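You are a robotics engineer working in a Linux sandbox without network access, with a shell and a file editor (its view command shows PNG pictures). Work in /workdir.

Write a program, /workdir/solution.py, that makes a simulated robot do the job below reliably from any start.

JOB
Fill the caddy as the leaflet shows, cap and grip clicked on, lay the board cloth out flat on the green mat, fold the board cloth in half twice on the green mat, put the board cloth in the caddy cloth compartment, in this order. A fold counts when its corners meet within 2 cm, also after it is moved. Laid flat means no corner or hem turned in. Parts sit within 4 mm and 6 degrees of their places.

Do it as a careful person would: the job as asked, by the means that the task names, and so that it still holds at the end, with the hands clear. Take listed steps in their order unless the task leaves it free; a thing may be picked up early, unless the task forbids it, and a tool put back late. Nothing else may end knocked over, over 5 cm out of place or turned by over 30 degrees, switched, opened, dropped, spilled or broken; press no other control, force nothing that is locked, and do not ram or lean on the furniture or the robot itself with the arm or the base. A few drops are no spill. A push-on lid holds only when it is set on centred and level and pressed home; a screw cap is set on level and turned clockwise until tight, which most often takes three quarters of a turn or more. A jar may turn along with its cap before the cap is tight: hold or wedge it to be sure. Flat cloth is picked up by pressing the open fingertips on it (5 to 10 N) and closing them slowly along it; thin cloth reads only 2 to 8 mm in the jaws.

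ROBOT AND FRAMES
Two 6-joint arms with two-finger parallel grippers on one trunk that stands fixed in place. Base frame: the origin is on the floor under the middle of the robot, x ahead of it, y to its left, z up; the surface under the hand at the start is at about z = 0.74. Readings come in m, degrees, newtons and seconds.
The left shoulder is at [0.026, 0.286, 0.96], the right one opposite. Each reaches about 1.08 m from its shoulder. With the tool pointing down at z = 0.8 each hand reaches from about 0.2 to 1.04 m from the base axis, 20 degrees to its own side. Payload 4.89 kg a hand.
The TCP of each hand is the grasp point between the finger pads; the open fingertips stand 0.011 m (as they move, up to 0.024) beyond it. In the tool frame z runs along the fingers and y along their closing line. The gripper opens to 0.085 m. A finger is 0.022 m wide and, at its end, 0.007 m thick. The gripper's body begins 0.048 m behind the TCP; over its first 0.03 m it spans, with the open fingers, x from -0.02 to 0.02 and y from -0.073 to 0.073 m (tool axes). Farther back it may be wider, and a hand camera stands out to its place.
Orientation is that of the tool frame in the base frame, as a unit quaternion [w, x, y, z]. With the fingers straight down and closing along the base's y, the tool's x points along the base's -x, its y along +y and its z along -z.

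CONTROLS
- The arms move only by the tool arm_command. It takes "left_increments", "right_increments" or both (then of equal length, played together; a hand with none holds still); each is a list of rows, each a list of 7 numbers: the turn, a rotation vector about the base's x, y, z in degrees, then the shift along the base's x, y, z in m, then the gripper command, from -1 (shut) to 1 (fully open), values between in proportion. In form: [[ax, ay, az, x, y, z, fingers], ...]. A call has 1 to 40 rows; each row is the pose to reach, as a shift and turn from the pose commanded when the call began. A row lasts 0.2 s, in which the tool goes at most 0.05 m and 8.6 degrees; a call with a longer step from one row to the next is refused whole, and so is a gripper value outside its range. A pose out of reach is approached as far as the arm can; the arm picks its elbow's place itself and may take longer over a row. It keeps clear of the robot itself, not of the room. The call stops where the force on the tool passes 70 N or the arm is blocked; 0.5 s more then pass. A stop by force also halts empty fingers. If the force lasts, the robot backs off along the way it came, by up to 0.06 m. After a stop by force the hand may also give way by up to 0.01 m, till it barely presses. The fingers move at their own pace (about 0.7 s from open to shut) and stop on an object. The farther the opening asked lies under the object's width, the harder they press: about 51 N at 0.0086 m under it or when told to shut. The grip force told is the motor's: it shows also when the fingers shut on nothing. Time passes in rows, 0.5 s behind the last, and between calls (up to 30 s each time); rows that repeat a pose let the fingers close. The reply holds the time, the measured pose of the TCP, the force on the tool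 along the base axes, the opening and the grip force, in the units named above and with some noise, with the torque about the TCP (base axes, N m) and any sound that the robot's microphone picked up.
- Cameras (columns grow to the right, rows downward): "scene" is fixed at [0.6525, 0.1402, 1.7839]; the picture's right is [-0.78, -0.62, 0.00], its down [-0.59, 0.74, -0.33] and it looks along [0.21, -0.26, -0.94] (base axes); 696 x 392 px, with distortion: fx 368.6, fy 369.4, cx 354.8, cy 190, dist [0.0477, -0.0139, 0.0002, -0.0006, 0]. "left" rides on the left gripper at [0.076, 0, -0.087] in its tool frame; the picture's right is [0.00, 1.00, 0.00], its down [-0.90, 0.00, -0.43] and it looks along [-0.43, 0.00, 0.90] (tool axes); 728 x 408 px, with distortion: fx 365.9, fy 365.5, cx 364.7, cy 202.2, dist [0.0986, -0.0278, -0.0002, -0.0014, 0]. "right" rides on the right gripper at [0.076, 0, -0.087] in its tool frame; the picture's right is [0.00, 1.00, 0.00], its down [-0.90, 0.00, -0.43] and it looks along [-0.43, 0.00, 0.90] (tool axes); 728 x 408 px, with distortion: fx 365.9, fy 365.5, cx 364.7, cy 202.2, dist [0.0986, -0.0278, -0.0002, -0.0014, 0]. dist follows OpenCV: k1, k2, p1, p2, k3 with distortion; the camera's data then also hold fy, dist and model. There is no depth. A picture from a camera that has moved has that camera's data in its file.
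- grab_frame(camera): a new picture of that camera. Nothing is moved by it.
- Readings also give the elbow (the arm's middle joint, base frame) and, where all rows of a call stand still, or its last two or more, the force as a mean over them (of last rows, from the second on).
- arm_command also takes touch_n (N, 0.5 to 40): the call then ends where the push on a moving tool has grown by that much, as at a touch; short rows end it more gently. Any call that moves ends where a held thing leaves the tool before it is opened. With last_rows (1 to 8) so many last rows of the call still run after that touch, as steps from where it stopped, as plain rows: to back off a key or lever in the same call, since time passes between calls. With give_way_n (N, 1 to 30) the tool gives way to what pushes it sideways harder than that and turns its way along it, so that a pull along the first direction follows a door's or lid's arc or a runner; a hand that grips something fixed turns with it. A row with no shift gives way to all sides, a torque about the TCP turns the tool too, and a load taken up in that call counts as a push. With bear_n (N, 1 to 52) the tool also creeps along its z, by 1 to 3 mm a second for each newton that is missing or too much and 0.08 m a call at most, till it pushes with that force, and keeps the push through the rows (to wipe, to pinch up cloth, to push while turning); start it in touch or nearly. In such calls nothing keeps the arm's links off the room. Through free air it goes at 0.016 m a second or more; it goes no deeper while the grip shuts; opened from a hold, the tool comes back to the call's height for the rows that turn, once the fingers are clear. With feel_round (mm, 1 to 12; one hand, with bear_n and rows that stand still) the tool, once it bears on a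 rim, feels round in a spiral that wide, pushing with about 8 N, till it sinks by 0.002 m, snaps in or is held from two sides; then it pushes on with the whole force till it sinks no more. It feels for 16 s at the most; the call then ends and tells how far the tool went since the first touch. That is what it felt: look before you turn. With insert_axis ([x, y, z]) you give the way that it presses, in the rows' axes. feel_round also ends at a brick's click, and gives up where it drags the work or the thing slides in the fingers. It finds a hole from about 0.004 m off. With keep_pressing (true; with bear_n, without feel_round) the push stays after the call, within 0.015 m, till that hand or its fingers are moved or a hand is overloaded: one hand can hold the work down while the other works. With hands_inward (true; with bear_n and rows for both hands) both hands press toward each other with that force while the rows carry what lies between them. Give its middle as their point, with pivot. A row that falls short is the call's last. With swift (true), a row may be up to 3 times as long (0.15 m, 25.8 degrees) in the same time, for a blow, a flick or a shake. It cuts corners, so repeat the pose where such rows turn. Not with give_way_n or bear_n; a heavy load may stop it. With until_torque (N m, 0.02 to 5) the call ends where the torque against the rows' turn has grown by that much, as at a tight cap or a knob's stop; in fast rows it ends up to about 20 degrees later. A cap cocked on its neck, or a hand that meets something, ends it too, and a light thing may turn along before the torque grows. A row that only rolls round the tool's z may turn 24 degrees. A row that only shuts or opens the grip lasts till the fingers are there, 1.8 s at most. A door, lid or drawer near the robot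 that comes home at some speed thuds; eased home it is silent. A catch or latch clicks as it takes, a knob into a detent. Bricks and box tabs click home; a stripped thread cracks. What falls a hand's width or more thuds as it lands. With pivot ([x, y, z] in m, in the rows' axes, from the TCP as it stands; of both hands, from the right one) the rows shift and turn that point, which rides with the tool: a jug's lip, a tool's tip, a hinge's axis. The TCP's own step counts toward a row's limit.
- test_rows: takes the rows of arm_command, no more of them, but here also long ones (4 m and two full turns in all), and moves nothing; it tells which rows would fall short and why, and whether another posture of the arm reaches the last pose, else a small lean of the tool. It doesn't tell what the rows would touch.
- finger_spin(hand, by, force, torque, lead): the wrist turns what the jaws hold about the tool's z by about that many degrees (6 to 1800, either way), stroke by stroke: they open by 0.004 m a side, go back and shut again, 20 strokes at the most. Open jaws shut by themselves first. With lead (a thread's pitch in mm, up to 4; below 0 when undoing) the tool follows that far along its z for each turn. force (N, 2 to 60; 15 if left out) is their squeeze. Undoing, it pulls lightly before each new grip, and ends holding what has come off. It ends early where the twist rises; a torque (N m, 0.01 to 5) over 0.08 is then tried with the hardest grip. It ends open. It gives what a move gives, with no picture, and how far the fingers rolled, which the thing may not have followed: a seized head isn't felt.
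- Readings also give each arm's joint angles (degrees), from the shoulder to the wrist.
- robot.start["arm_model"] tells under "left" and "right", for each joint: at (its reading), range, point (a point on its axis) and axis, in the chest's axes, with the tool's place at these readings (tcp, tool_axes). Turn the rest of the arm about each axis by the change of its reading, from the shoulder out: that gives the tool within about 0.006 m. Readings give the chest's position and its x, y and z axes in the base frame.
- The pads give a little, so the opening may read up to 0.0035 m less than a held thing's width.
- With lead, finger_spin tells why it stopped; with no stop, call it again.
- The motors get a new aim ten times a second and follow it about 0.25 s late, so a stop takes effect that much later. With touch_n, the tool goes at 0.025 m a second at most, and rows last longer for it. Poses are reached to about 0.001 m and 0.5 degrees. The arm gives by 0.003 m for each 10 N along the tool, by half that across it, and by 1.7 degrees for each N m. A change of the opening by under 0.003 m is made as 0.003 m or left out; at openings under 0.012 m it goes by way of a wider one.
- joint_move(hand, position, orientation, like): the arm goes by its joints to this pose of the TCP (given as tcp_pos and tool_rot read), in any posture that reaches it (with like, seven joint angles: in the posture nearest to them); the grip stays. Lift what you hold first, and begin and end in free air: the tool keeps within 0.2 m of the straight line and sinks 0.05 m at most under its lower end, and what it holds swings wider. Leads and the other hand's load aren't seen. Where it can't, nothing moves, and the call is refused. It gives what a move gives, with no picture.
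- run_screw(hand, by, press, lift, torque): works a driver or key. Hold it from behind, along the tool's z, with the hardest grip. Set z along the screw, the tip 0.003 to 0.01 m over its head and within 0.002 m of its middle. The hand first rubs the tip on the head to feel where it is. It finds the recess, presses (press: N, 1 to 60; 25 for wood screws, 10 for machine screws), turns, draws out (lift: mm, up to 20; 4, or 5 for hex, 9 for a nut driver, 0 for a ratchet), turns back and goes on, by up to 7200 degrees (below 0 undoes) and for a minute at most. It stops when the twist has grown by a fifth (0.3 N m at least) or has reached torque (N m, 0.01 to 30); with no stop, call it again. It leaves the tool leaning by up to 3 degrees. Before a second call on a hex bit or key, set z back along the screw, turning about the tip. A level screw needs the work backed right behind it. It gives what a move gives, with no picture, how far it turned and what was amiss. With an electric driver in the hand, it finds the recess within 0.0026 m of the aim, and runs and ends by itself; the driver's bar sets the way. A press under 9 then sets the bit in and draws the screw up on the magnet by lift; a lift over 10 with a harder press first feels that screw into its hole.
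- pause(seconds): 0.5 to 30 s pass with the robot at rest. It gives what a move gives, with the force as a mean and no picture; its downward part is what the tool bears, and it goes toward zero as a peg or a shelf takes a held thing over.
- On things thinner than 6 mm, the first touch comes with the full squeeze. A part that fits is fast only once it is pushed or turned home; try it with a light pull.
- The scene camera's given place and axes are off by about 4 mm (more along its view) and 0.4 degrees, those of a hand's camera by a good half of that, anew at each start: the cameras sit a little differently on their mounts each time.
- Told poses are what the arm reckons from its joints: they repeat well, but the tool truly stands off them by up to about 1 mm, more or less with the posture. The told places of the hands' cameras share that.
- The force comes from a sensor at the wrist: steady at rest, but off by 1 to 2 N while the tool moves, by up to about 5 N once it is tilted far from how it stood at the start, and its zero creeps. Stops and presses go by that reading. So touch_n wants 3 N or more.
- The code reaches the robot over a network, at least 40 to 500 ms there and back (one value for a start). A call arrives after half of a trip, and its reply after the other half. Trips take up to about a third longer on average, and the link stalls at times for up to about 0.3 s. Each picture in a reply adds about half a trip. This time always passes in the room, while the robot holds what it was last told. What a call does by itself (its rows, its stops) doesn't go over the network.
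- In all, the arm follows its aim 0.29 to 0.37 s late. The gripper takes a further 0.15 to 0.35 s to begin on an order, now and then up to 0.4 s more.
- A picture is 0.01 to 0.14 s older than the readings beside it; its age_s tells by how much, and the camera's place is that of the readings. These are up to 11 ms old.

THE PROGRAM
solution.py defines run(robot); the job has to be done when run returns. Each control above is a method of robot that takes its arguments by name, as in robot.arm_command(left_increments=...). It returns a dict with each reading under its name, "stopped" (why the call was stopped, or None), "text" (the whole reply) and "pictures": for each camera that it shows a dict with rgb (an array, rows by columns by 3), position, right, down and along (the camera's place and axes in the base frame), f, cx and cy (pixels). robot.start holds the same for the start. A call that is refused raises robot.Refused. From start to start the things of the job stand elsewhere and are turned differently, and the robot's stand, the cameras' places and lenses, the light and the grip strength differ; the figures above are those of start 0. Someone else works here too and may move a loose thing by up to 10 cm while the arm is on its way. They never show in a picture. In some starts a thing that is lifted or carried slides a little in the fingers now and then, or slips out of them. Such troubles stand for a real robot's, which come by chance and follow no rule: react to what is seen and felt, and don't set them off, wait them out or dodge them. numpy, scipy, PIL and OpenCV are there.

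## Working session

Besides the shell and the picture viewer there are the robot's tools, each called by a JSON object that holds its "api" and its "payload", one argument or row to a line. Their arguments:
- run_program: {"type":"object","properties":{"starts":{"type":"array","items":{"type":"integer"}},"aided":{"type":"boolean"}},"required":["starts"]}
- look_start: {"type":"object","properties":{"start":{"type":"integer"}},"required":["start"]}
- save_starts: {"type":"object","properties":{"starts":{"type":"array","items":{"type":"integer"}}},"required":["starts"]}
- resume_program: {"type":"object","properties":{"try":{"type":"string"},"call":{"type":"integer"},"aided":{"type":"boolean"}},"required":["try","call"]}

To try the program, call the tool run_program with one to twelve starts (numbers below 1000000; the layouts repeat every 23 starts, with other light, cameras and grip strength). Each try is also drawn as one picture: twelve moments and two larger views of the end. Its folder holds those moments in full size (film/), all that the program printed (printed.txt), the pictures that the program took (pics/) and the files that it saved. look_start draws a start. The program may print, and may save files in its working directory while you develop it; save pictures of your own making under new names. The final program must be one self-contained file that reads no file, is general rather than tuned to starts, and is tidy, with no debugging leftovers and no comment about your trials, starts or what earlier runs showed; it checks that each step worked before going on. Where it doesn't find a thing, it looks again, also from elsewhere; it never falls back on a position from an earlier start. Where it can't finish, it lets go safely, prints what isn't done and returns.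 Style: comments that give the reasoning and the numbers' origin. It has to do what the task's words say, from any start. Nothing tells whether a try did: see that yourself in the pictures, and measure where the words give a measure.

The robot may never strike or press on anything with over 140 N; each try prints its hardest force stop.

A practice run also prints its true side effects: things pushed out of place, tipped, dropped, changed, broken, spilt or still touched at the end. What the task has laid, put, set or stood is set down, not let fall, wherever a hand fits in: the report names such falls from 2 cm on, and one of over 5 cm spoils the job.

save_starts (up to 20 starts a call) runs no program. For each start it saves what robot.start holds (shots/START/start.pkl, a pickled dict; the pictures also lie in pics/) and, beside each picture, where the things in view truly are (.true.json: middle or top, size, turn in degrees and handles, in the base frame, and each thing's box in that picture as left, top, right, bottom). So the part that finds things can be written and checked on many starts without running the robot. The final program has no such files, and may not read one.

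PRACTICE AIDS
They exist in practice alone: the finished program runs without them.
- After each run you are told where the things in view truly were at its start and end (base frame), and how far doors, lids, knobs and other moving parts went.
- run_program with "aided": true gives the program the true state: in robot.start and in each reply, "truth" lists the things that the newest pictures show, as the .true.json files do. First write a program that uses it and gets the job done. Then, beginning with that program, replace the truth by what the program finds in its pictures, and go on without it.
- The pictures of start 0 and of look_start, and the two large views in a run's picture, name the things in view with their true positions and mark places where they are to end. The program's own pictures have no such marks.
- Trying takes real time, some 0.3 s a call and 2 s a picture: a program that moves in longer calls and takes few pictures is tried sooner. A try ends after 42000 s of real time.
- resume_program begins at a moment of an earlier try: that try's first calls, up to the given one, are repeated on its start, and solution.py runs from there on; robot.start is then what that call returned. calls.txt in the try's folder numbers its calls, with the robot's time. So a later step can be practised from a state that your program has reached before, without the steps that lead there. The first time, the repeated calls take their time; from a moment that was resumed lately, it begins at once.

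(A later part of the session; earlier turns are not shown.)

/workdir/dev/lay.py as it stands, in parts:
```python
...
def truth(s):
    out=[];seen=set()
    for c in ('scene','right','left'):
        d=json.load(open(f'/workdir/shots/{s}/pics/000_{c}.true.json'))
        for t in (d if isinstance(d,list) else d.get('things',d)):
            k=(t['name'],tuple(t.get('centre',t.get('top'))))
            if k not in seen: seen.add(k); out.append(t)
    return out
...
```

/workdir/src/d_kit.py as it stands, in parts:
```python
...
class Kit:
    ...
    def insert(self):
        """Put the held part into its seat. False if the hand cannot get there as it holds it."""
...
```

```bash
cd /workdir && cat dev/cl.py; echo -----; cat dev/e8.py; echo ------; cat dev/e9.py; echo -----; tail -45 runs/052_start9/solution.py; echo ----; tail -40 dev/sol065.py
```

```text
def lean_for(h, p, spin, lim=0.808):
    best=None
    for sp in (spin, spin+180):
        for pitch in sorted(range(-45,46,5),key=abs):
            R=tool(sp,pitch); st,roll=posture(h,p,R)
            if st<lim and abs(roll)<170:
                c=abs(pitch)+abs(roll)*0.05
                if best is None or c<best[0]: best=(c,R)
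                break
    return best[1] if best else None
def pinch(b, pts, gap=0.05, Rs=None, n=3, bear=7, high=0.86):
    # pts: hand -> (xy, spin)
    Rs=Rs or {h:lean_for(h,at(q,0.79),sp) for h,(q,sp) in pts.items()}
    for h in pts: b.gap[h]=gap
    tcp=lambda h,z: at(pts[h][0],z)-tip(gap)*Rs[h][:,2]
    b.go(**{h:[(tcp(h,high),Rs[h]),(tcp(h,0.76),Rs[h])] for h in pts})
    for h in pts:
        b.go(**{h:(tcp(h,0.735),Rs[h])},touch_n=4)
        r=b.grip(**{h:0},n=n,hold=2,bear_n=bear,insert_axis=[0,0,-1])
        print('pinched',h,b.pos(h),'pitch',np.degrees(np.arccos(-Rs[h][2,2])).round(),b.opening(h),b.force(h),r['time'])
    return all(b.opening(h)>0.001 for h in pts)
def cloth(b,cam='scene',name=None):
    b.grab(cam,name); cl=b.thing('board cloth'); C=np.array(cl['own_corners'])
    print('  cloth',name,C.tolist(),cl['lies_open'],cl['top_z'],'sides',np.linalg.norm(C-np.roll(C,1,0),axis=1).round(3))
    return np.array(cl['centre']),C
def shove_caddy(b,y0):
    t=b.thing('kit caddy'); c=np.array(t['centre'][:2]); a=t['yaw']; M=rz(a)[:2,:2]
    ext=abs(M[1,0])*0.105+abs(M[1,1])*0.156
    need=c[1]+ext-(y0-0.2)
    if need<=0: return
    opts=[(c+M@np.array(l),a+s) for l,s in [((0.1025,0.0),90),((-0.1025,0.0),90),((0,-0.1535),0)]]
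    q,sp=min(opts,key=lambda o:np.linalg.norm(o[0]-BASE['right'][:2]))
    R=lean_for('right',at(q,0.8),sp); b.gap['right']=0.03
    b.go(right=[(at(q,0.95),R),(at(q,0.777),R)]); b.grip(right=0,hold=2); print('wall',b.opening('right'),b.force('right'))
    d=np.array([min(0,0.77-c[0]),-need,0])
    b.go(right=(b.pos('right')+d,None),step=0.02); print('slid',b.force('right'),b.last['right_wrist_torque'])
    b.grip(right=0.03); b.go(right=(b.pos('right')+[0,0,0.2],None))
def orange(rgb):
    f=cv2.GaussianBlur(rgb.astype(np.float32),(0,0),0.8); r,g,b=f[...,0],f[...,1],f[...,2]
    return ((r-g)>0.13*(r+g+b)+3)&(g>b)
class Top:
    def __init__(s,p,c,half=0.3,z=0.743,res=0.001):
        s.x1,s.y1,s.res=c[0]+half,c[1]+half,res
        s.rgb=top(p,z,c[0]-half,s.x1,c[1]-half,s.y1,res)
    def xy(s,cr): cr=np.asarray(cr,float); return np.stack([s.x1-cr[...,1]*s.res,s.y1-cr[...,0]*s.res],-1)
    def px(s,xy): xy=np.asarray(xy,float); return np.stack([(s.y1-xy[...,1])/s.res,(s.x1-xy[...,0])/s.res],-1)
def outline(T):
    m=cv2.morphologyEx(orange(T.rgb).astype(np.uint8),cv2.MORPH_CLOSE,np.ones((3,3)))
    c=max(cv2.findContours(m,cv2.RETR_EXTERNAL,cv2.CHAIN_APPROX_NONE)[0],key=cv2.contourArea)
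    T.mask=np.zeros_like(m); cv2.drawContours(T.mask,[c],-1,1,-1); T.area=T.mask.sum()*T.res**2
    P=T.xy(c[:,0]); P=(np.roll(P,1,0)+P+np.roll(P,-1,0))/3
    if np.sum(P[:,0]*np.roll(P[:,1],-1)-P[:,1]*np.roll(P[:,0],-1))<0: P=P[::-1]
    s=np.r_[0,np.cumsum(np.linalg.norm(np.roll(P,-1,0)-P,axis=1))]; t=np.arange(0,s[-1],0.001)
    P=np.vstack([P,P[:1]]); T.P=P=np.stack([np.interp(t,s,P[:,0]),np.interp(t,s,P[:,1])],1)
    a,b_=np.roll(P,22,0)-P,np.roll(P,-22,0)-P
    ang=np.degrees(np.arctan2(b_[:,0]*a[:,1]-b_[:,1]*a[:,0],(a*b_).sum(1)))%360
    out=[]
    for i in np.argsort(ang):
        if ang[i]>150: break
        if ang[i]>ang[np.arange(i-15,i+16)%len(P)].min(): continue
        u=unit(P[(i-28)%len(P)]-P[(i-5)%len(P)]); v=unit(P[(i+28)%len(P)]-P[(i+5)%len(P)])
        out.append(dict(p=P[i],i=i,angle=float(ang[i]),into=unit(unit(a[i])+unit(b_[i])),u=u,v=v))
    T.corners=out
    return T
def look_cloth(b,h,c,name,hgt=0.42):
    best=None
    for sp in range(-160,161,20):
        for pitch in (-25,-15,-5):
            p,R=b.view(h,at(c,0.74),hgt,sp,pitch); st,roll=posture(h,p,R)
            if st<0.80 and abs(roll)<165:
                cost=(pitch+25)*3+abs(roll)*0.1
                if best is None or cost<best[0]: best=(cost,p,R)
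    b.gap[h]=0.085
    b.go(**{h:[(at(b.pos(h),max(b.pos(h)[2],0.88)),None),best[1:]]},hold=1)
    p=b.grab(h,name); T=outline(Top(p,c))
    im=T.rgb[:,:,::-1].copy(); cl=b.thing('board cloth'); T.C=np.array(cl['own_corners'])
    for k,q in enumerate(T.px(T.C[:,:2])): cv2.circle(im,tuple(map(int,q)),3,(255,0,0),-1); cv2.putText(im,str(k),(int(q[0])+4,int(q[1])),0,0.5,(255,0,0),1)
    for k in T.corners: q=T.px(k['p']-0.02*k['into']); cv2.putText(im,'%d'%k['angle'],(int(q[0])-10,int(q[1])+4),0,0.45,(0,0,0),1)
    cv2.putText(im,'%s area %.4f open %.2f'%(name,T.area,cl['lies_open']),(5,585),0,0.6,(0,0,255),2)
    cv2.imwrite('t_%02d_%s.png'%(len(b.P)-1,name),im)
    print('  ',name,'area %.4f'%T.area,'open',cl['lies_open'],'top',cl['top_z'],'sides',np.linalg.norm(T.C-np.roll(T.C,1,0),axis=1).round(3))
    return T
PARK={'left':([0.55,0.55,1.02],tool()),'right':([0.55,-0.45,1.02],tool())}
def radial(h,p,lean):
    a=bearing((p-BASE[h])[:2])-SIDE[h]*8
    return tool(a,lean)
def tips(p,R,gap=0.0): return (np.array(p)-tip(gap)*R[:,2],R)
def tipof(b,h): return b.pos(h)+tip(0)*b.rot(h)[:,2]
def stretch(b,fmax=4):
    L,Rr='left','right'; d=unit(at(b.pos(L)-b.pos(Rr),0))
    b.go(**{h:(b.pos(h),None) for h in BASE},hold=2); f0=(b.force(Rr)-b.force(L))@d; log=[]
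    for k in range(22):
        b.go(**{h:(b.pos(h)-SIDE[h]*0.004*d,None) for h in BASE},hold=2)
        w=np.linalg.norm(tipof(b,L)-tipof(b,Rr)); f=((b.force(Rr)-b.force(L))@d-f0)/2; log.append((round(w,3),round(f,1)))
        if f>fmax or w>0.3: break
    print('stretch',np.array(log[-3:]).tolist(),b.opening(L),b.opening(Rr))
    return w-0.006
def heap_pick(b,T):
    k=min(T.corners,key=lambda k:np.linalg.norm(k['p']-T.C[2,:2]))
    k2=min(T.corners,key=lambda k:np.linalg.norm(k['p']-T.C[3,:2]))
    pinch(b,{'left':(k['p']+0.03*k['into'],bearing(k['into']))},gap=0.045,Rs={'left':tool(np.clip(bearing(k['into']),-160,160))})
    q=k2['p']+0.03*k2['into']
    for dev in (0,15,-15,30,-30,45,-45,60,-60,90):
        R=lean_for('right',at(q,0.80),bearing(k2['into'])+dev)
        if R is not None: break
    pinch(b,{'right':(q,0)},gap=0.045,Rs={'right':R})
def press(b,pts,Rs,gap=0.0,high=0.80,n=4):
    for h in pts: b.gap[h]=gap
    tcp=lambda h,z: at(pts[h],z)-tip(gap)*Rs[h][:,2]
    b.go(**{h:[(tcp(h,high),Rs[h]),(tcp(h,0.755),Rs[h])] for h in pts})
    for h in pts: b.go(**{h:(tcp(h,0.735),Rs[h])},touch_n=n)
    print('pressed',[(h,tipof(b,h).round(4).tolist(),b.force(h).tolist()) for h in pts])
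def pinch2(b,pts,Rs,gap=0.04,bear=7,n=4,high=0.82):
    for h in pts: b.gap[h]=gap
    tcp=lambda h,z: at(pts[h],z)-tip(gap)*Rs[h][:,2]
    b.go(**{h:[(tcp(h,high),Rs[h]),(tcp(h,0.756),Rs[h])] for h in pts})
    for h in pts: b.go(**{h:(tcp(h,0.735),Rs[h])},touch_n=4)
    b.grip(**{h:0 for h in pts},n=n,hold=2,bear_n=bear,insert_axis=[0,0,-1])
    print('pinched',[(h,tipof(b,h).round(4).tolist(),np.round(pts[h],4).tolist(),b.opening(h)) for h in pts])
def edge_pinch(b,pts,inward,Rs,take=0.028,gap=0.04,n=8,bear=8,tilt=3):
    # pts: points on the edge; inward: unit xy
    m=at(inward,0); ax=np.cross(m,UP); Rs={h:turn(ax*tilt)@R for h,R in Rs.items()}
    for h in pts: b.gap[h]=gap
    tcp=lambda h,z: at(pts[h],z)+m*(take-gap/2)-tip(gap)*Rs[h][:,2]
    b.go(**{h:[(tcp(h,0.80),Rs[h]),(tcp(h,0.756),Rs[h])] for h in pts})
    for h in pts: b.go(**{h:(tcp(h,0.735),Rs[h])},touch_n=4)
    f=[min(k,n)/n for k in range(1,n+3)]
    b.send({h:[(b.pos(h)+m*gap/2*t*0.9,Rs[h]) for t in f] for h in pts},{h:[gap*(1-t) for t in f] for h in pts},bear_n=bear,insert_axis=[0,0,-1])
    print('edge pinched',[(h,tipof(b,h).round(4).tolist(),b.opening(h)) for h in pts])
def side_view(b,h,target,name,spin=0,pitch=55,dist=0.2):
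    b.gap[h]=0.085
    b.go(**{h:b.view(h,target,dist,spin,pitch)}); return cloth(b,h,name)
-----
def first_lay(b,y0):
    L,Rr='left','right'
    b.go(**{h:(b.pos(h)+[0,0,0.06],None) for h in BASE},step=0.03)
    w=np.linalg.norm(tipof(b,L)-tipof(b,Rr))
    b.go(**{h:([0.66,y0-SIDE[h]*min(w,0.17)/2,1.08],tool(SIDE[h]*60,10)) for h in BASE},step=0.035)
    w=stretch(b)
    pose=lambda h,x,z,s,lean: tips([x,y0-SIDE[h]*w/2,z],tool(SIDE[h]*s,lean))
    b.go(**{h:[pose(h,0.66,1.0,60,10),pose(h,0.68,0.96,60,10),pose(h,0.80,0.82,50,15),pose(h,0.88,0.77,45,20),pose(h,0.95,0.752,45,30)] for h in BASE},step=0.025,hold=1)
    b.grip(left=0.05,right=0.05,n=3)
    b.go(**{h:(b.pos(h)+[-0.03,0,0.12],None) for h in BASE})
def hem_lay(b,T,y0,gap,inset):
    L,Rr='left','right'
    C=T.C[:,:2]; i=np.argsort(C[:,0])[:2]; i=i[np.argsort(-C[i,1])]
    pts={};Rs={}
    for h,j in zip((L,Rr),i):
        k=min(T.corners,key=lambda k:np.linalg.norm(k['p']-C[j]))
        hem,side=(k['v'],k['u']) if h==L else (k['u'],k['v'])
        n=np.array([-hem[1],hem[0]]); n*=np.sign(n@side)
        q=k['p']+hem*0.018+n*(inset+gap/2)
        a=bearing(hem); print(h,'corner',k['p'],C[j],round(k['angle']),'hem',a.round())
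        pts[h]=(q,a); Rs[h]=tool(a,15)
    pinch(b,pts,gap=gap,Rs=Rs)
    b.go(**{h:(b.pos(h)+[0,0,0.06],None) for h in BASE},step=0.03)
    w=np.linalg.norm(tipof(b,L)-tipof(b,Rr))
    pose=lambda h,x,z,lean,tilt=0: tips([x,y0-SIDE[h]*w/2,z],turn([0,-tilt,0])@tool(SIDE[h]*90,lean))
    b.go(**{h:pose(h,0.76,1.06,15) for h in BASE},step=0.035)
    w=stretch(b); cloth(b,'scene','hang')
    b.go(**{h:[pose(h,0.985,1.05,15,45)] for h in BASE},step=0.03,hold=3,ease=True)
    b.go(**{h:[pose(h,0.975,0.98,15,45),pose(h,0.86,0.83,15,25),pose(h,0.75,0.765,15,10),pose(h,0.70,0.75,15,0)] for h in BASE},step=0.025,hold=1)
    cloth(b,'scene','low')
    for h in BASE:
        b.go(**{h:(b.pos(h)-[0,0,0.015],None)},touch_n=3)
        b.grip(**{h:gap},n=3,bear_n=3,insert_axis=[0,0,-1])
    b.go(**{h:(b.pos(h)+[0,0,0.12],None) for h in BASE})
def run(robot):
    b=Bot(robot)
    y0=b.thing('green mat')['top'][1]
    c=np.array(b.thing('board cloth')['centre'])
    shove_caddy(b,y0)
    b.go(right=PARK['right'])
    T=look_cloth(b,'left',c,'heap',0.36)
    heap_pick(b,T); first_lay(b,y0)
    b.go(right=PARK['right'])
    T=look_cloth(b,'left',[0.80,y0],'laid')
    hem_lay(b,T,y0,0.04,0.008)
    b.go(right=PARK['right'])
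    T=look_cloth(b,'left',[0.80,y0],'laid2')
------
def run(robot):
    b=Bot(robot); y0=0.008
    w=0.259
    pose=lambda h,x,z,lean,tilt=0: tips([x,y0-SIDE[h]*w/2,z],turn([0,-tilt,0])@tool(SIDE[h]*90,lean))
    b.go(**{h:[pose(h,0.995,1.05,15,45)] for h in BASE},step=0.03,hold=3,ease=True)
    b.go(**{h:[pose(h,0.99,0.98,15,45),pose(h,0.88,0.84,15,20),pose(h,0.78,0.79,15,-15),pose(h,0.732,0.77,10,-30),pose(h,0.732,0.756,5,-30),pose(h,0.736,0.748,0,0)] for h in BASE},step=0.025,hold=1)
    b.go(**{h:pose(h,0.736,0.7425,0,0) for h in BASE},hold=2); print(b.force('left'),b.force('right'),tipof(b,'left'),tipof(b,'right'))
    n=6
    b.send({h:[(b.pos(h)+[-0.035*min(k,n)/n,0,-0.002-0.003*(min(k,n)/n)**2],b.rot(h)) for k in range(1,n+3)] for h in BASE},{h:[0.045*min(k,n)/n for k in range(1,n+3)] for h in BASE})
    print(b.force('left'),b.force('right'),b.opening('left'))
    cloth(b,'right','open')
    b.go(**{h:(b.pos(h)+[0.0,0,0.12],None) for h in BASE})
    c,C=cloth(b)
    mid={'left':(C[1]+C[2])[:2]/2+[0,-0.02],'right':(C[0]+C[3])[:2]/2+[0,0.02]}
    b.go(right=PARK['right'])
    T=look_cloth(b,'left',[0.80,y0],'flat')
    b.go(left=([0.8,0.14,0.9],tool(-90)),right=([0.8,-0.14,0.9],tool(90)))
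    pinch2(b,mid,{h:tool(SIDE[h]*90,10) for h in BASE})
    w=np.linalg.norm(tipof(b,'left')-tipof(b,'right')); yc=(tipof(b,'left')+tipof(b,'right'))[1]/2
    pose=lambda h,x,z,tilt=0: tips([x,yc-SIDE[h]*w/2,z],turn([0,-tilt,0])@tool(SIDE[h]*90,10))
    b.go(**{h:pose(h,0.87,0.90) for h in BASE},step=0.02,hold=2)
    cloth(b,'right','hang')
    b.go(**{h:[pose(h,0.87,0.885,10),pose(h,0.80,0.825,20),pose(h,0.73,0.77,40),pose(h,0.70,0.753,45)] for h in BASE},step=0.02,hold=1)
    b.grip(left=0.025,right=0.025,n=2)
    b.go(**{h:[(b.pos(h)-0.04*b.rot(h)[:,2],None),(b.pos(h)+[-0.03,0,0.12],None)] for h in BASE})
    b.go(right=PARK['right'])
    T=look_cloth(b,'left',[0.80,y0],'fold1'); print(T.C.tolist())
-----
    p0 = {h: tipof(arms, h) for h in pts}
    arms.go({h: (arms.pos(h) + by[h], None) for h in pts}, step=step, hold=2, bear_n=force, insert_axis=[0, 0, -1])
    print('dragged', [(h, (tipof(arms, h) - p0[h]).round(4).tolist(), arms.force(h).tolist()) for h in pts], arms.last['time'])
    arms.go({h: (arms.pos(h) + [0, 0, 0.08], None) for h in pts})
class Pair:
    """Both hands as one rigid body, about the middle between their fingertips."""
    def __init__(s, arms, R0=None):
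        s.arms = arms; T = {h: tipof(arms, h) for h in HANDS}; s.m = (T[LEFT] + T[RIGHT]) / 2
        s.T = {h: T[h] - s.m for h in HANDS}; s.R = R0 or {h: arms.rot(h) for h in HANDS}
    def pose(s, h, x, y, z, tilt=0, spin=0):
        M = ry(-tilt) @ rz(spin); return tips(np.array([x, y, z]) + M @ s.T[h], M @ s.R[h])
    def go(s, stops, **kw): return s.arms.go({h: [s.pose(h, *q) for q in stops] for h in HANDS}, **kw)
def release(arms, by, gap, n=5, hands=HANDS):
    arms.send({h: [(arms.pos(h) + np.array(by) * min(k, n) / n, arms.rot(h)) for k in range(1, n + 3)] for h in hands}, {h: [gap * min(k, n) / n for k in range(1, n + 3)] for h in hands})
def edge(R, gap, xy, z):
    s = np.sign(-R[2, 0]) if abs(R[2, 0]) > 0.02 else 0
    return (at(xy, z) - tip(gap) * R[:, 2] - s * 0.011 * R[:, 0], R)
def init(robot):
    arms = Arms(robot)
    for h in HANDS: arms.gap[h] = arms.opening(h) if arms.opening(h) > 0.012 else 0
    return arms, Eyes(arms)


def run(robot):
    arms, eyes = init(robot); L, Rr = HANDS
    C = true_cloth(arms, 'start'); y = C[:, 1].mean(); xb = C[:2, 0].mean(); xt = C[2:, 0].mean(); xc = 0.686
    G = {L: 0.04, Rr: 0.036}; RL, RR = tool(180, -3), tool(0, 25); arms.gap.update(G)
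    arms.move(L, ([0.8, 0.1, 0.9], tool(-120, 0)), ([0.83, 0.02, 0.85], RL))
    arms.go({L: [edge(RL, G[L], [xt - 0.014, y], 0.79), edge(RL, G[L], [xt - 0.014, y], 0.753)], Rr: [([0.6, -0.2, 0.9], RR), edge(RR, G[Rr], [xb - 0.2, y], 0.78)]})
    arms.move(L, edge(RL, G[L], [xt - 0.014, y], 0.735), touch_n=3)
    arms.shift(L, [xb - 0.021 - xt, 0, 0], step=0.003, hold=1, bear_n=5, insert_axis=[0, 0, -1])
    arms.move(L, (arms.pos(L) + [0, 0, 0.012], None), edge(RL, G[L], [xb - 0.008, y], 0.755), hold=1); true_cloth(arms, 'back', L)
    arms.move(L, edge(RL, G[L], [xb - 0.008, y], 0.735), touch_n=4)
    arms.grip({L: 0}, rows=5, hold=2, bear_n=8, insert_axis=[0, 0, -1]); true_cloth(arms, 'left', L)
    arms.move(Rr, edge(RR, G[Rr], [xc + 0.004, y], 0.76)); arms.move(Rr, edge(RR, G[Rr], [xc + 0.004, y], 0.735), touch_n=4)
    arms.grip({Rr: 0}, rows=5, hold=2, bear_n=8, insert_axis=[0, 0, -1]); print([arms.opening(h) for h in HANDS])
    true_cloth(arms, 'pinched', L); P = Pair(arms); m = P.m; print(m, P.T)
    P.go([(m[0], y, 0.90)], step=0.02, hold=2); true_cloth(arms, 'hang', L)
    P.go([(m[0] + (0.88 - m[0]) * t, y, 0.90, 15 * t, 90 * t) for t in np.linspace(0, 1, 7)[1:]], hold=2); true_cloth(arms, 'turned')
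    P.go([(x, y, z, t, 90) for x, z, t in [(0.90, 0.875, 20), (0.885, 0.865, 20), (0.84, 0.856, 20), (0.79, 0.82, 30), (0.745, 0.777, 40), (0.715, 0.76, 45)]], step=0.015, hold=1); true_cloth(arms, 'down')
    arms.grip({h: 0.025 for h in HANDS}, rows=2)
    arms.go({h: [(arms.pos(h) - 0.04 * (ry(-45) @ -UP), None), (arms.pos(h) + [-0.03, 0, 0.12], None)] for h in HANDS}); C = true_cloth(arms, 'fold2')
    arms.move(RIGHT, PARK[RIGHT]); O = orange_outline(eyes, LEFT, [0.77, y], 0.3); print(O.min(0), O.max(0))


----
    def go(s, stops, **kw): return s.arms.go({h: [s.pose(h, *q) for q in stops] for h in HANDS}, **kw)
def release(arms, by, gap, n=5, hands=HANDS):
    arms.send({h: [(arms.pos(h) + np.array(by) * min(k, n) / n, arms.rot(h)) for k in range(1, n + 3)] for h in hands}, {h: [gap * min(k, n) / n for k in range(1, n + 3)] for h in hands})
def edge(R, gap, xy, z):
    s = np.sign(-R[2, 0]) if abs(R[2, 0]) > 0.02 else 0
    return (at(xy, z) - tip(gap) * R[:, 2] - s * 0.011 * R[:, 0], R)
def init(robot):
    arms = Arms(robot)
    for h in HANDS: arms.gap[h] = arms.opening(h) if arms.opening(h) > 0.012 else 0
    return arms, Eyes(arms)


def spine(O):
    y = (O[:, 1].max() + O[:, 1].min()) / 2
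    return O[abs(O[:, 1] - y) < 0.02, 0].min(), y
def run(robot):
    arms, eyes = init(robot); L, Rr = HANDS
    x, y = 0.695, 0.010; G = 0.046; inside = 0.034; T = 5; R = ry(-T) @ tool(-90)
    arms.gap[L] = G; xm = x + inside - G / 2
    arms.move(L, tips([xm, y, 0.85], R, G), tips([xm, y, 0.76], R, G), hold=1); arms.move(L, tips([xm, y, 0.735], R, G), touch_n=4)
    n = 8
    arms.send({L: [(arms.pos(L) + [(G + 0.01) / 2 * min(k, n) / n, 0, 0], R) for k in range(1, n + 3)]}, {L: [G * (1 - min(k, n) / n) for k in range(1, n + 3)]}, bear_n=8, insert_axis=[0, 0, -1])
    print(arms.opening(L), tipof(arms, L)); true_cloth(arms, 'pinched', L)
    p = arms.pos(L); arms.move(L, (p + [0, 0, 0.004], R), (p + [0.548 - x, 0, 0.002], R), step=0.012, hold=1); true_cloth(arms, 'pulled')
    release(arms, [-0.015, 0, 0], 0.04, hands=[L]); arms.shift(L, [0, 0, 0.1])
    O = orange_outline(eyes, LEFT, [0.64, 0.01], 0.3); x, y = spine(O); print(x, y, O.min(0), O.max(0)); true_cloth(arms, 'edge')
    pose = lambda h, x, y, z, T, g=0.: tips([x, y - SIDE[h] * 0.059, z], ry(-T) @ tool(SIDE[h] * 90, 11), g)
    y -= 0.002; arms.gap.update({L: 0.05, Rr: 0.05})
    arms.go({h: [pose(h, 0.56, y - SIDE[h] * 0.05, 0.9, 40), pose(h, 0.53, y, 0.80, 65), pose(h, 0.53, y, 0.745, 65), pose(h, 0.580, y, 0.743, 65)] for h in HANDS}, step=0.025, hold=1)
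    arms.grip({h: 0 for h in HANDS}, rows=5, hold=2); print([(arms.opening(h), arms.force(h)) for h in HANDS]); true_cloth(arms, 'faces')
    arms.go({h: [pose(h, 0.59, y, 0.78, 55), pose(h, 0.63, y, 0.85, 30), pose(h, 0.68, y, 0.92, 20)] for h in HANDS}, step=0.02, hold=2); true_cloth(arms, 'hang', L)
    cx, cy = 0.705, -0.298; W = 0.802
    arms.go({h: pose(h, W - 0.05, cy, 0.92, 25) for h in HANDS}, step=0.03, hold=2, ease=True)
    arms.go({h: [pose(h, x, cy, z, t) for x, z, t in [(W - 0.04, 0.887, 28), (W + 0.002, 0.887, 30)]] for h in HANDS}, step=0.012, hold=1); true_cloth(arms, 'wall', L)
    arms.go({h: [pose(h, x, cy, z, t) for x, z, t in [(W - 0.002, 0.868, 30), (W - 0.035, 0.85, 28), (W - 0.08, 0.82, 28), (W - 0.13, 0.778, 30), (W - 0.155, 0.76, 35)]] for h in HANDS}, step=0.015, hold=1); true_cloth(arms, 'down', L)
    arms.grip({h: 0.018 for h in HANDS}, rows=2)
    arms.go({h: [(arms.pos(h) + [-0.018, 0, 0.034], None), (arms.pos(h) + [-0.04, 0, 0.12], None)] for h in HANDS}, step=0.02); arms.move(L, PARK[L])
    O = orange_outline(eyes, Rr, [cx, cy], 0.3, 90); true_cloth(arms, 'stowed')
```

View /workdir/start0/pics/000_scene.png

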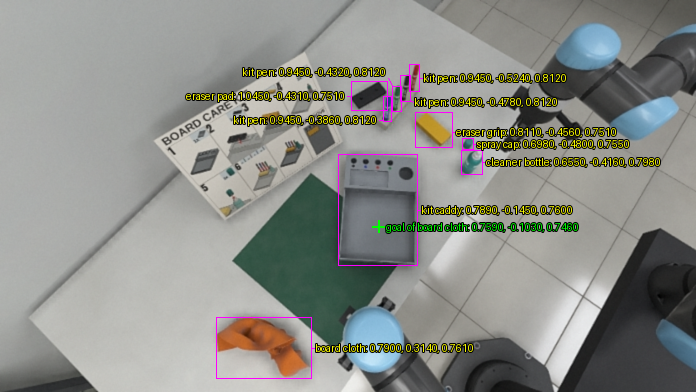

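```bash
cd /workdir && cat dev/lay.py; python3 - <<'E'
import sys; sys.path.insert(0,'dev')
import numpy as np, json, glob
from lay import truth
for s in range(23):
    T=truth(s)
    c=[t for t in (T.values() if isinstance(T,dict) else T) if t['name']=='board cloth'][0]
    C=np.array(c['own_corners'])
    if s==0: print(c)
    print(s, C[:,:2].round(2).tolist(), C[:,2].round(3).tolist(), 'dR3 %.2f dL2 %.2f'%(np.hypot(*(C[3,:2]-[0.06,-0.42])),np.hypot(*(C[2,:2]-[0.06,0.42]))))
E
ls runs | tr '\n' ' '; cat runs/052_start9/printed.txt; cat runs/033_start9/printed.txt | tail -8
```

```text
import json,numpy as np,cv2,glob
def truth(s):
    out=[];seen=set()
    for c in ('scene','right','left'):
        d=json.load(open(f'/workdir/shots/{s}/pics/000_{c}.true.json'))
        for t in (d if isinstance(d,list) else d.get('things',d)):
            k=(t['name'],tuple(t.get('centre',t.get('top'))))
            if k not in seen: seen.add(k); out.append(t)
    return out
if __name__=='__main__':
    S=330; ims=[]
    for s in range(23):
        T=truth(s); im=np.full((260,360,3),235,np.uint8)
        px=lambda p:(int((0.42-p[1])*S*0.95),int((1.33-p[0])*S*0.95))
        for r in (0.92,1.03):
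            for by in (-0.42,0.42): cv2.circle(im,px((0.06,by)),int(r*S*0.95),(200,200,255) if by<0 else (255,200,200),1)
        cv2.line(im,px((0.585,1)),px((0.585,-1)),(0,0,0),1)
        col={'green mat':(90,150,70),'kit caddy':(140,140,140),'eraser pad':(0,0,0),'eraser grip':(0,200,240),'cleaner bottle':(160,150,0),'spray cap':(255,100,0),'kit pen':(0,0,255),'caddy cloth compartment':(190,190,190)}
        for n in ('green mat','kit caddy','caddy cloth compartment','eraser pad','eraser grip','cleaner bottle','spray cap','kit pen'):
            for t in T:
                if t['name']!=n: continue
                c=np.array(t.get('centre',t.get('top'))[:2]); a=np.radians(t['yaw']); M=np.array([[np.cos(a),-np.sin(a)],[np.sin(a),np.cos(a)]]); h=np.array(t['size'][:2])/2
                if n in('cleaner bottle','spray cap','kit pen'): cv2.circle(im,px(c),int(h[0]*S),col[n],-1)
                else: cv2.fillPoly(im,[np.array([px(c+M@(h*q)) for q in [(1,1),(1,-1),(-1,-1),(-1,1)]])],col[n])
        for t in T:
            if t['name']=='board cloth': cv2.fillPoly(im,[np.array([px(q) for q in t['corners']])],(30,120,240))
        cv2.putText(im,str(s),(5,20),0,0.7,(0,0,0),2); cv2.rectangle(im,(0,0),(359,259),(0,0,0),1); ims.append(im)
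        g=lambda n:[t for t in T if t['name']==n]
        print(s,*[(n[-4:],g(n)[0].get('centre',g(n)[0].get('top'))[:2],g(n)[0]['yaw']) if g(n) else None for n in ('green mat','kit caddy','eraser pad','eraser grip')],*[g(n)[0]['centre'][:2] if g(n) else None for n in ('cleaner bottle','spray cap')])
    ims+= [ims[0]*0]*2
    cv2.imwrite('/workdir/dev/a.png',np.vstack([np.hstack(ims[j:j+5]) for j in range(0,25,5)]))
{'name': 'board cloth', 'centre': [0.79, 0.314, 0.761], 'corners': [[0.885, 0.412, 0.741], [0.676, 0.291, 0.743], [0.739, 0.26, 0.794], [0.893, 0.321, 0.757]], 'top_z': 0.808, 'own_corners': [[0.676, 0.291, 0.743], [0.779, 0.32, 0.741], [0.885, 0.412, 0.741], [0.739, 0.26, 0.794]], 'lies_open': 0.2, 'box': [216, 317, 311, 378]}
0 [[0.68, 0.29], [0.78, 0.32], [0.88, 0.41], [0.74, 0.26]] [0.743, 0.741, 0.741, 0.794] dR3 0.96 dL2 0.83
1 [[0.71, 0.34], [0.81, 0.37], [0.87, 0.5], [0.81, 0.34]] [0.741, 0.741, 0.741, 0.751] dR3 1.07 dL2 0.82
2 [[0.76, 0.32], [0.87, 0.33], [0.95, 0.45], [0.87, 0.29]] [0.741, 0.741, 0.741, 0.742] dR3 1.08 dL2 0.89
3 [[0.77, 0.4], [0.87, 0.41], [0.98, 0.52], [0.86, 0.36]] [0.741, 0.741, 0.741, 0.743] dR3 1.12 dL2 0.92
4 [[0.77, 0.24], [0.81, 0.32], [0.84, 0.48], [0.82, 0.28]] [0.744, 0.741, 0.741, 0.787] dR3 1.03 dL2 0.78
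5 [[0.73, 0.12], [0.83, 0.18], [0.89, 0.31], [0.85, 0.12]] [0.745, 0.741, 0.743, 0.743] dR3 0.96 dL2 0.84
6 [[0.77, 0.25], [0.81, 0.33], [0.83, 0.48], [0.88, 0.27]] [0.744, 0.741, 0.741, 0.745] dR3 1.07 dL2 0.77
7 [[0.68, 0.31], [0.78, 0.32], [0.88, 0.45], [0.79, 0.27]] [0.741, 0.741, 0.741, 0.744] dR3 1.00 dL2 0.83
8 [[0.76, 0.17], [0.85, 0.23], [0.9, 0.36], [0.85, 0.18]] [0.743, 0.742, 0.741, 0.743] dR3 1.00 dL2 0.84
9 [[0.77, 0.23], [0.88, 0.23], [0.93, 0.39], [0.92, 0.16]] [0.742, 0.741, 0.745, 0.743] dR3 1.04 dL2 0.87
10 [[0.75, 0.32], [0.84, 0.33], [0.99, 0.4], [0.86, 0.27]] [0.741, 0.741, 0.741, 0.743] dR3 1.06 dL2 0.93
11 [[0.74, 0.26], [0.84, 0.3], [0.88, 0.4], [0.85, 0.23]] [0.743, 0.741, 0.749, 0.743] dR3 1.02 dL2 0.83
12 [[0.74, 0.22], [0.84, 0.24], [0.94, 0.36], [0.85, 0.17]] [0.743, 0.741, 0.741, 0.755] dR3 0.98 dL2 0.88
13 [[0.75, 0.25], [0.85, 0.29], [0.88, 0.4], [0.87, 0.23]] [0.743, 0.741, 0.743, 0.743] dR3 1.04 dL2 0.82
14 [[0.68, 0.3], [0.77, 0.32], [0.86, 0.42], [0.78, 0.24]] [0.741, 0.741, 0.742, 0.743] dR3 0.98 dL2 0.80
15 [[0.79, 0.22], [0.85, 0.29], [0.88, 0.43], [0.85, 0.23]] [0.746, 0.741, 0.741, 0.782] dR3 1.02 dL2 0.82
16 [[0.76, 0.33], [0.87, 0.32], [0.96, 0.45], [0.86, 0.28]] [0.741, 0.742, 0.743, 0.741] dR3 1.06 dL2 0.90
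17 [[0.78, 0.17], [0.84, 0.24], [0.87, 0.37], [0.87, 0.18]] [0.745, 0.741, 0.742, 0.743] dR3 1.00 dL2 0.81
18 [[0.78, 0.24], [0.82, 0.33], [0.87, 0.46], [0.84, 0.27]] [0.747, 0.741, 0.741, 0.764] dR3 1.04 dL2 0.81
19 [[0.73, 0.32], [0.84, 0.36], [0.92, 0.47], [0.84, 0.31]] [0.741, 0.741, 0.741, 0.741] dR3 1.06 dL2 0.86
20 [[0.77, 0.29], [0.86, 0.36], [0.85, 0.51], [0.88, 0.32]] [0.741, 0.741, 0.741, 0.75] dR3 1.10 dL2 0.79
21 [[0.74, 0.26], [0.88, 0.27], [0.9, 0.38], [0.88, 0.18]] [0.743, 0.741, 0.741, 0.749] dR3 1.02 dL2 0.84
22 [[0.74, 0.31], [0.82, 0.4], [0.82, 0.55], [0.84, 0.34]] [0.744, 0.741, 0.741, 0.757] dR3 1.09 dL2 0.77
002_start1 004_start0 005_start9 006_start17 006_start4 006_start7 006_start9 007_start0 007_start10 007_start12 007_start17 007_start18 007_start19 007_start2 007_start21 007_start22 007_start4 007_start7 007_start9 008_start0 008_start10 008_start17 008_start18 008_start19 008_start2 008_start21 008_start7 008_start9 009_start32 009_start5 009_start7 009_start8 009_start9 010_start32 010_start5 010_start8 010_start9 011_start32 011_start8 011_start9 012_start9 013_start9 014_start9 015_start9 016_start9 017_start9 018_start9 019_start9 020_start9 021_start9 022_start9 023_start9 024_start9 025_start9 026_start9 027_start9 028_start9 029_start9 030_start9 031_start9 032_start9 033_start9 034_start9 035_start9 036_start9 037_start9 038_start9 039_start9 040_start22 041_start0 041_start22 041_start7 042_start1 042_start11 042_start13 042_start16 042_start2 042_start21 042_start3 042_start5 042_start6 042_start8 042_start9 043_start0 043_start22 043_start5 043_start7 044_start1 044_start10 044_start11 044_start12 044_start13 044_start2 044_start22 044_start3 044_start5 044_start6 044_start8 044_start9 045_start9 046_start9 047_start9 048_start9 049_start9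 050_start9 051_start9 052_start9 053_start9 054_start9 055_start9 056_start9 057_start9 058_start9 059_start9 060_start9 061_start9 062_start9 063_start9 064_start9 065_start9 066_start9 067_start9 start [[0.835, -0.137, 0.743], [0.833, 0.161, 0.743], [0.831, 0.167, 0.747], [0.831, -0.13, 0.745]] 0.5200 0.7510 sides [0.008 0.298 0.007 0.297] spread 0.3041
back [[0.835, -0.137, 0.743], [0.833, 0.161, 0.744], [0.831, 0.162, 0.746], [0.829, -0.125, 0.745]] 0.5200 0.7580 sides [0.014 0.298 0.003 0.287] spread 0.2990
left [[0.85, -0.118, 0.743], [0.845, 0.143, 0.744], [0.843, 0.15, 0.748], [0.842, -0.108, 0.745]] 0.5000 0.7690 sides [0.013 0.261 0.008 0.258] spread 0.2681
[0.002, 0.0028]
pinched [[0.838, -0.118, 0.743], [0.838, 0.145, 0.744], [0.833, 0.152, 0.748], [0.832, -0.107, 0.745]] 0.4700 0.7760 sides [0.013 0.263 0.009 0.259] spread 0.2701
[0.7689 0.0155 0.7451] {'left': array([ 0.069 , -0.0005, -0.002 ]), 'right': array([-0.069 ,  0.0005,  0.002 ])}
hang [[0.84, 0.0, 0.764], [0.835, 0.03, 0.765], [0.838, 0.033, 0.768], [0.829, 0.001, 0.777]] 0.0900 0.9160 sides [0.017 0.03  0.005 0.034] spread 0.0344
turned [[0.894, 0.084, 0.767], [0.873, 0.076, 0.764], [0.869, 0.075, 0.765], [0.895, 0.07, 0.778]] 0.0800 0.9150 sides [0.018 0.023 0.004 0.029] spread 0.0295
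down [[0.849, 0.084, 0.743], [0.848, 0.076, 0.744], [0.844, 0.078, 0.743], [0.841, 0.076, 0.748]] 0.2600 0.7770 sides [0.012 0.008 0.005 0.006] spread 0.0124
fold2 [[0.849, 0.084, 0.743], [0.848, 0.076, 0.744], [0.844, 0.078, 0.743], [0.842, 0.076, 0.748]] 0.2700 0.7570 sides [0.012 0.008 0.005 0.006] spread 0.0117
[ 0.694  -0.0667] [0.85   0.0883]
   fold2 area 0.0242 open 0.28 top 0.763 sides [0.017 0.007 0.011 0.008]
[[0.854, 0.084, 0.744], [0.852, 0.077, 0.743], [0.842, 0.081, 0.743], [0.837, 0.086, 0.747]] spread 0.018
edge pinched [('left', [0.7218, 0.0709, 0.7458], 0.002), ('right', [0.7258, -0.0474, 0.7451], 0.002)]
  cloth spine [[0.861, 0.079, 0.744], [0.858, 0.073, 0.743], [0.845, 0.079, 0.743], [0.833, 0.088, 0.743]] 0.25 0.765 sides [0.029 0.007 0.014 0.015]
  cloth None [[0.815, -0.014, 0.743], [0.805, -0.01, 0.743], [0.776, 0.064, 0.766], [0.782, 0.073, 0.799]] 0.12 0.927 sides [0.109 0.011 0.083 0.035]
[0.1 2.2 2.4] [-1.6 -2.   1.2]
   stowed area 0.0238 open 0.26 top 0.793 sides [0.08  0.012 0.103 0.026]
[[0.799, -0.325, 0.754], [0.801, -0.334, 0.746], [0.745, -0.248, 0.748], [0.771, -0.251, 0.745]] spread 0.103
```

```bash
cd /workdir && cat dev/v.py; cat dev/tile.py; ls runs/042_start1 | tr '\n' ' '; tail -30 runs/042_start1/solution.py; fs=""; for s in 1 2 3 5 6 8 9 11 13 16 21; do fs="$fs runs/042_start$s/v014_left.png"; done; python3 dev/tile.py dev/a.png 3 0.6 $fs
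```

```text
import glob,sys,os,pickle,time
for f in ('a_base','b_things','c_see','c_eyes'): exec(open(f'/workdir/src/{f}.py').read())
def dbg(*a,loud=False): print(*a)
def load(f,mount):
    d=pickle.load(open(f[:-4]+'.pkl','rb')); d['rgb']=cv2.imread(f[:-4]+'.png')[:,:,::-1]; st=d['state']; h=d['camera']
    hand=None if h=='scene' else (np.array(st[h+'_tcp_pos']),Rotation.from_quat(np.roll(st[h+'_tool_rot'],-1)).as_matrix(),st[h+'_finger_gap'])
    P=Picture(d,mount,hand); P.name=os.path.basename(f)[:-4]; return P
def pics(run,ids,mount): return [load(glob.glob(f'/workdir/runs/{run}/v{i:03d}_*.png')[0],mount) for i in ids]
def draw(P,things=(),fingers=True):
    im=np.clip(P.rgb[:,:,::-1]*190,0,255).astype(np.uint8).copy()
    if fingers: cv2.drawContours(im,cv2.findContours(1-P.free,cv2.RETR_LIST,cv2.CHAIN_APPROX_NONE)[0],-1,(255,0,255),1)
    for t in things:
        for pts,c in t.pieces():
            o=P.outline(t,pts,c,2.5,P.free)
            if o is None: continue
            for q,d in zip(P.project(t.place(o[0])),o[2]): cv2.circle(im,tuple(q.round().astype(int).tolist()),1,(0,255,0) if abs(d)<1.2 else (0,0,255),-1)
    cv2.putText(im,P.name,(3,14),0,0.5,(0,0,255),1); return im
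def sheet(ims,cols,sc=1,out='/workdir/dev/a.png'):
    ims=[cv2.resize(i,None,fx=sc,fy=sc,interpolation=cv2.INTER_AREA) for i in ims]
    H=max(i.shape[0] for i in ims); W=max(i.shape[1] for i in ims); ims=[cv2.copyMakeBorder(i,0,H-i.shape[0],0,W-i.shape[1],0) for i in ims]
    while len(ims)%cols: ims.append(ims[0]*0)
    cv2.imwrite(out,np.vstack([np.hstack(ims[j:j+cols]) for j in range(0,len(ims),cols)]))
import sys, cv2, numpy as np, os
# tile.py out cols scale files...
out,cols,sc=sys.argv[1],int(sys.argv[2]),float(sys.argv[3])
ims=[]
for f in sys.argv[4:]:
    im=cv2.imread(f)
    if sc!=1: im=cv2.resize(im,None,fx=sc,fy=sc,interpolation=cv2.INTER_AREA if sc<1 else cv2.INTER_CUBIC)
    cv2.putText(im,os.path.basename(f)[:-4],(3,14),0,0.5,(0,0,255),1); ims.append(im)
H=max(i.shape[0] for i in ims); W=max(i.shape[1] for i in ims)
ims=[cv2.copyMakeBorder(i,0,H-i.shape[0],0,W-i.shape[1],0) for i in ims]
while len(ims)%cols: ims.append(np.zeros_like(ims[0]))
cv2.imwrite(out,np.vstack([np.hstack(ims[j:j+cols]) for j in range(0,len(ims),cols)]))
calls.txt film film.png log.txt pics printed.txt solution.py v001_scene.pkl v001_scene.png v002_right.pkl v002_right.png v003_right.pkl v003_right.png v004_right.pkl v004_right.png v005_right.pkl v005_right.png v006_right.pkl v006_right.png v007_right.pkl v007_right.png v008_right.pkl v008_right.png v009_right.pkl v009_right.png v010_right.pkl v010_right.png v011_left.pkl v011_left.png v012_left.pkl v012_left.png v013_left.pkl v013_left.png v014_left.pkl v014_left.png v015_left.pkl v015_left.png         return 1.
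    return (norm(balls[:, None, :3] - others[:, :3]) - balls[:, None, 3] - others[:, 3]).min()


PARK = {LEFT: (np.array([0.55, 0.55, 1.02]), tool()), RIGHT: (np.array([0.55, -0.45, 1.02]), tool())}
def sight(hand, target, spin, distance):
    away = unit((target - BASE[hand]) * [1, 1, 0])
    for slant in range(0, 51, 5):
        swing = turn(slant * np.cross(away, UP))
        R = swing @ tool(spin, -20)
        p = target + distance * swing @ UP - R @ CAMERA
        if in_reach(hand, p, R):
            break
    return p, R
def run(robot):
    arms = Arms(robot); T = {t['name']: t for t in robot.start['truth']}
    y0 = T['green mat']['top'][1]
    arms.go(PARK, hold=1); arms.picture('scene')
    def look(hand, target, spin, d):
        arms.move(hand, sight(hand, np.array(target), spin, d), hold=1); arms.picture(hand)
    for dy, spin in ((-0.68, 90), (-0.50, 90), (-0.32, 90), (-0.14, 90), (-0.14, -90), (-0.42, -90)):
        look(RIGHT, [0.87, y0 + dy, TABLE], spin, 0.39)
    c = T['kit caddy']; b = Thing('caddy', at(c['centre'], TABLE), rz(c['yaw'])).place([0, 0.11, 0.036])
    for spin, d in ((-90, 0.25), (0, 0.25), (90, 0.25)): look(RIGHT, b, spin, d)
    arms.move(RIGHT, PARK[RIGHT])
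    for spin in (90, 0, -90): look(LEFT, [0.835, y0, TABLE], spin, 0.42)
    h = T['board cloth']['centre']
    for spin in (-90, 0): look(LEFT, at(h, TABLE), spin, 0.33)
```

View /workdir/dev/a.png

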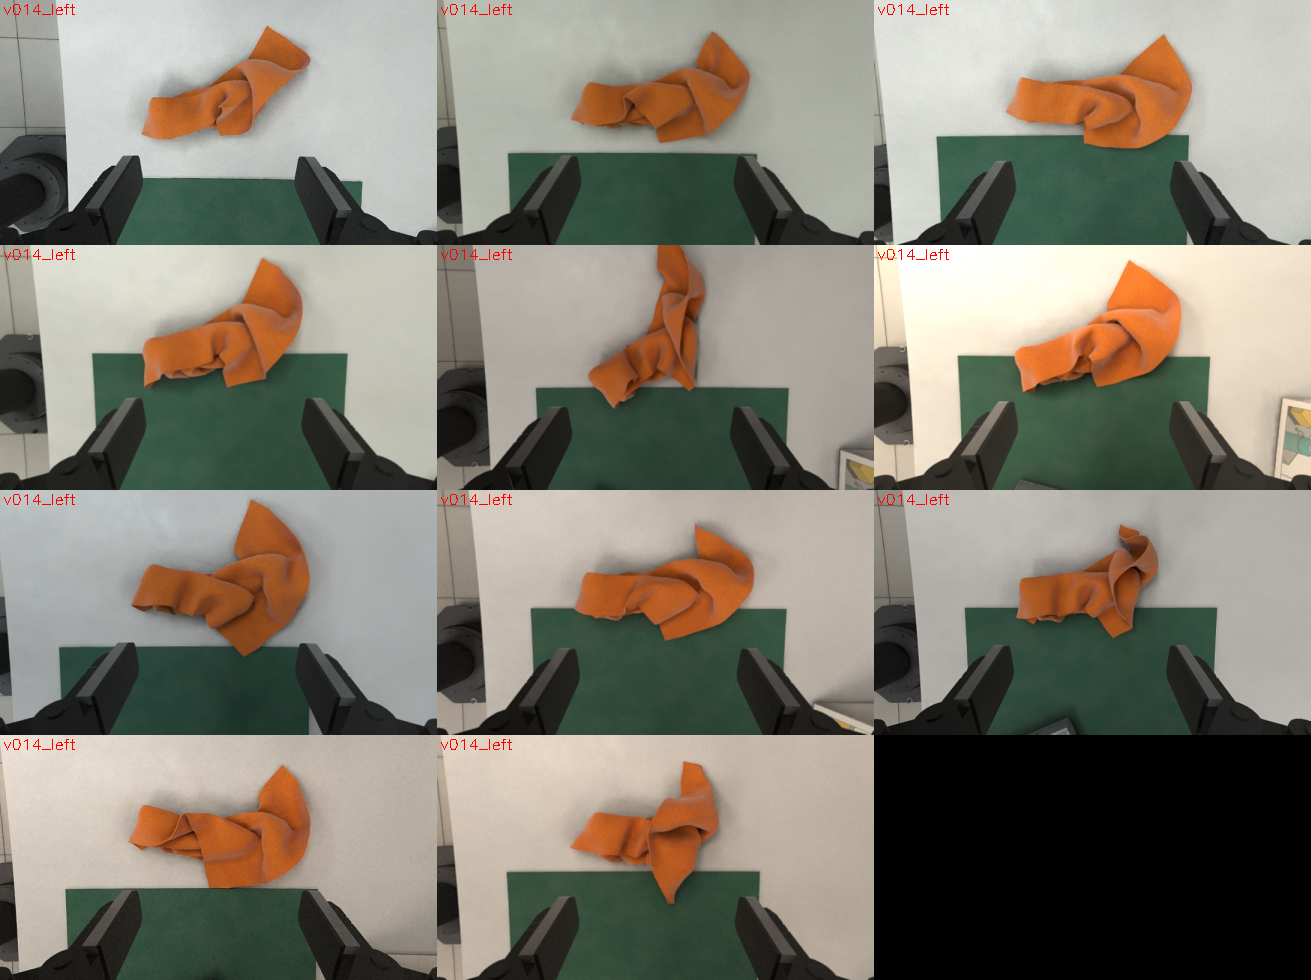

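```bash
cd /workdir && ls runs/052_start9 | grep png | tr '\n' ' '; ls runs/067_start9 | grep png | tr '\n' ' '; ls runs/033_start9 | grep png | tr '\n' ' '; python3 dev/tile.py dev/a.png 2 1 runs/052_start9/v002_left.png runs/052_start9/v003_left.png runs/052_start9/v009_left.png runs/067_start9/v003_right.png
```

```text
film.png v001_scene.png v002_left.png v003_left.png v004_left.png v005_left.png v006_scene.png v007_scene.png v008_scene.png v009_left.png film.png v001_right.png v002_right.png v003_right.png v004_scene.png film.png t_03_fold2.png t_05_stowed.png v_00_lip.png v_01_tent.png v_02_pinched.png v_03_fold2.png v_04_spine.png v_05_stowed.png 
```

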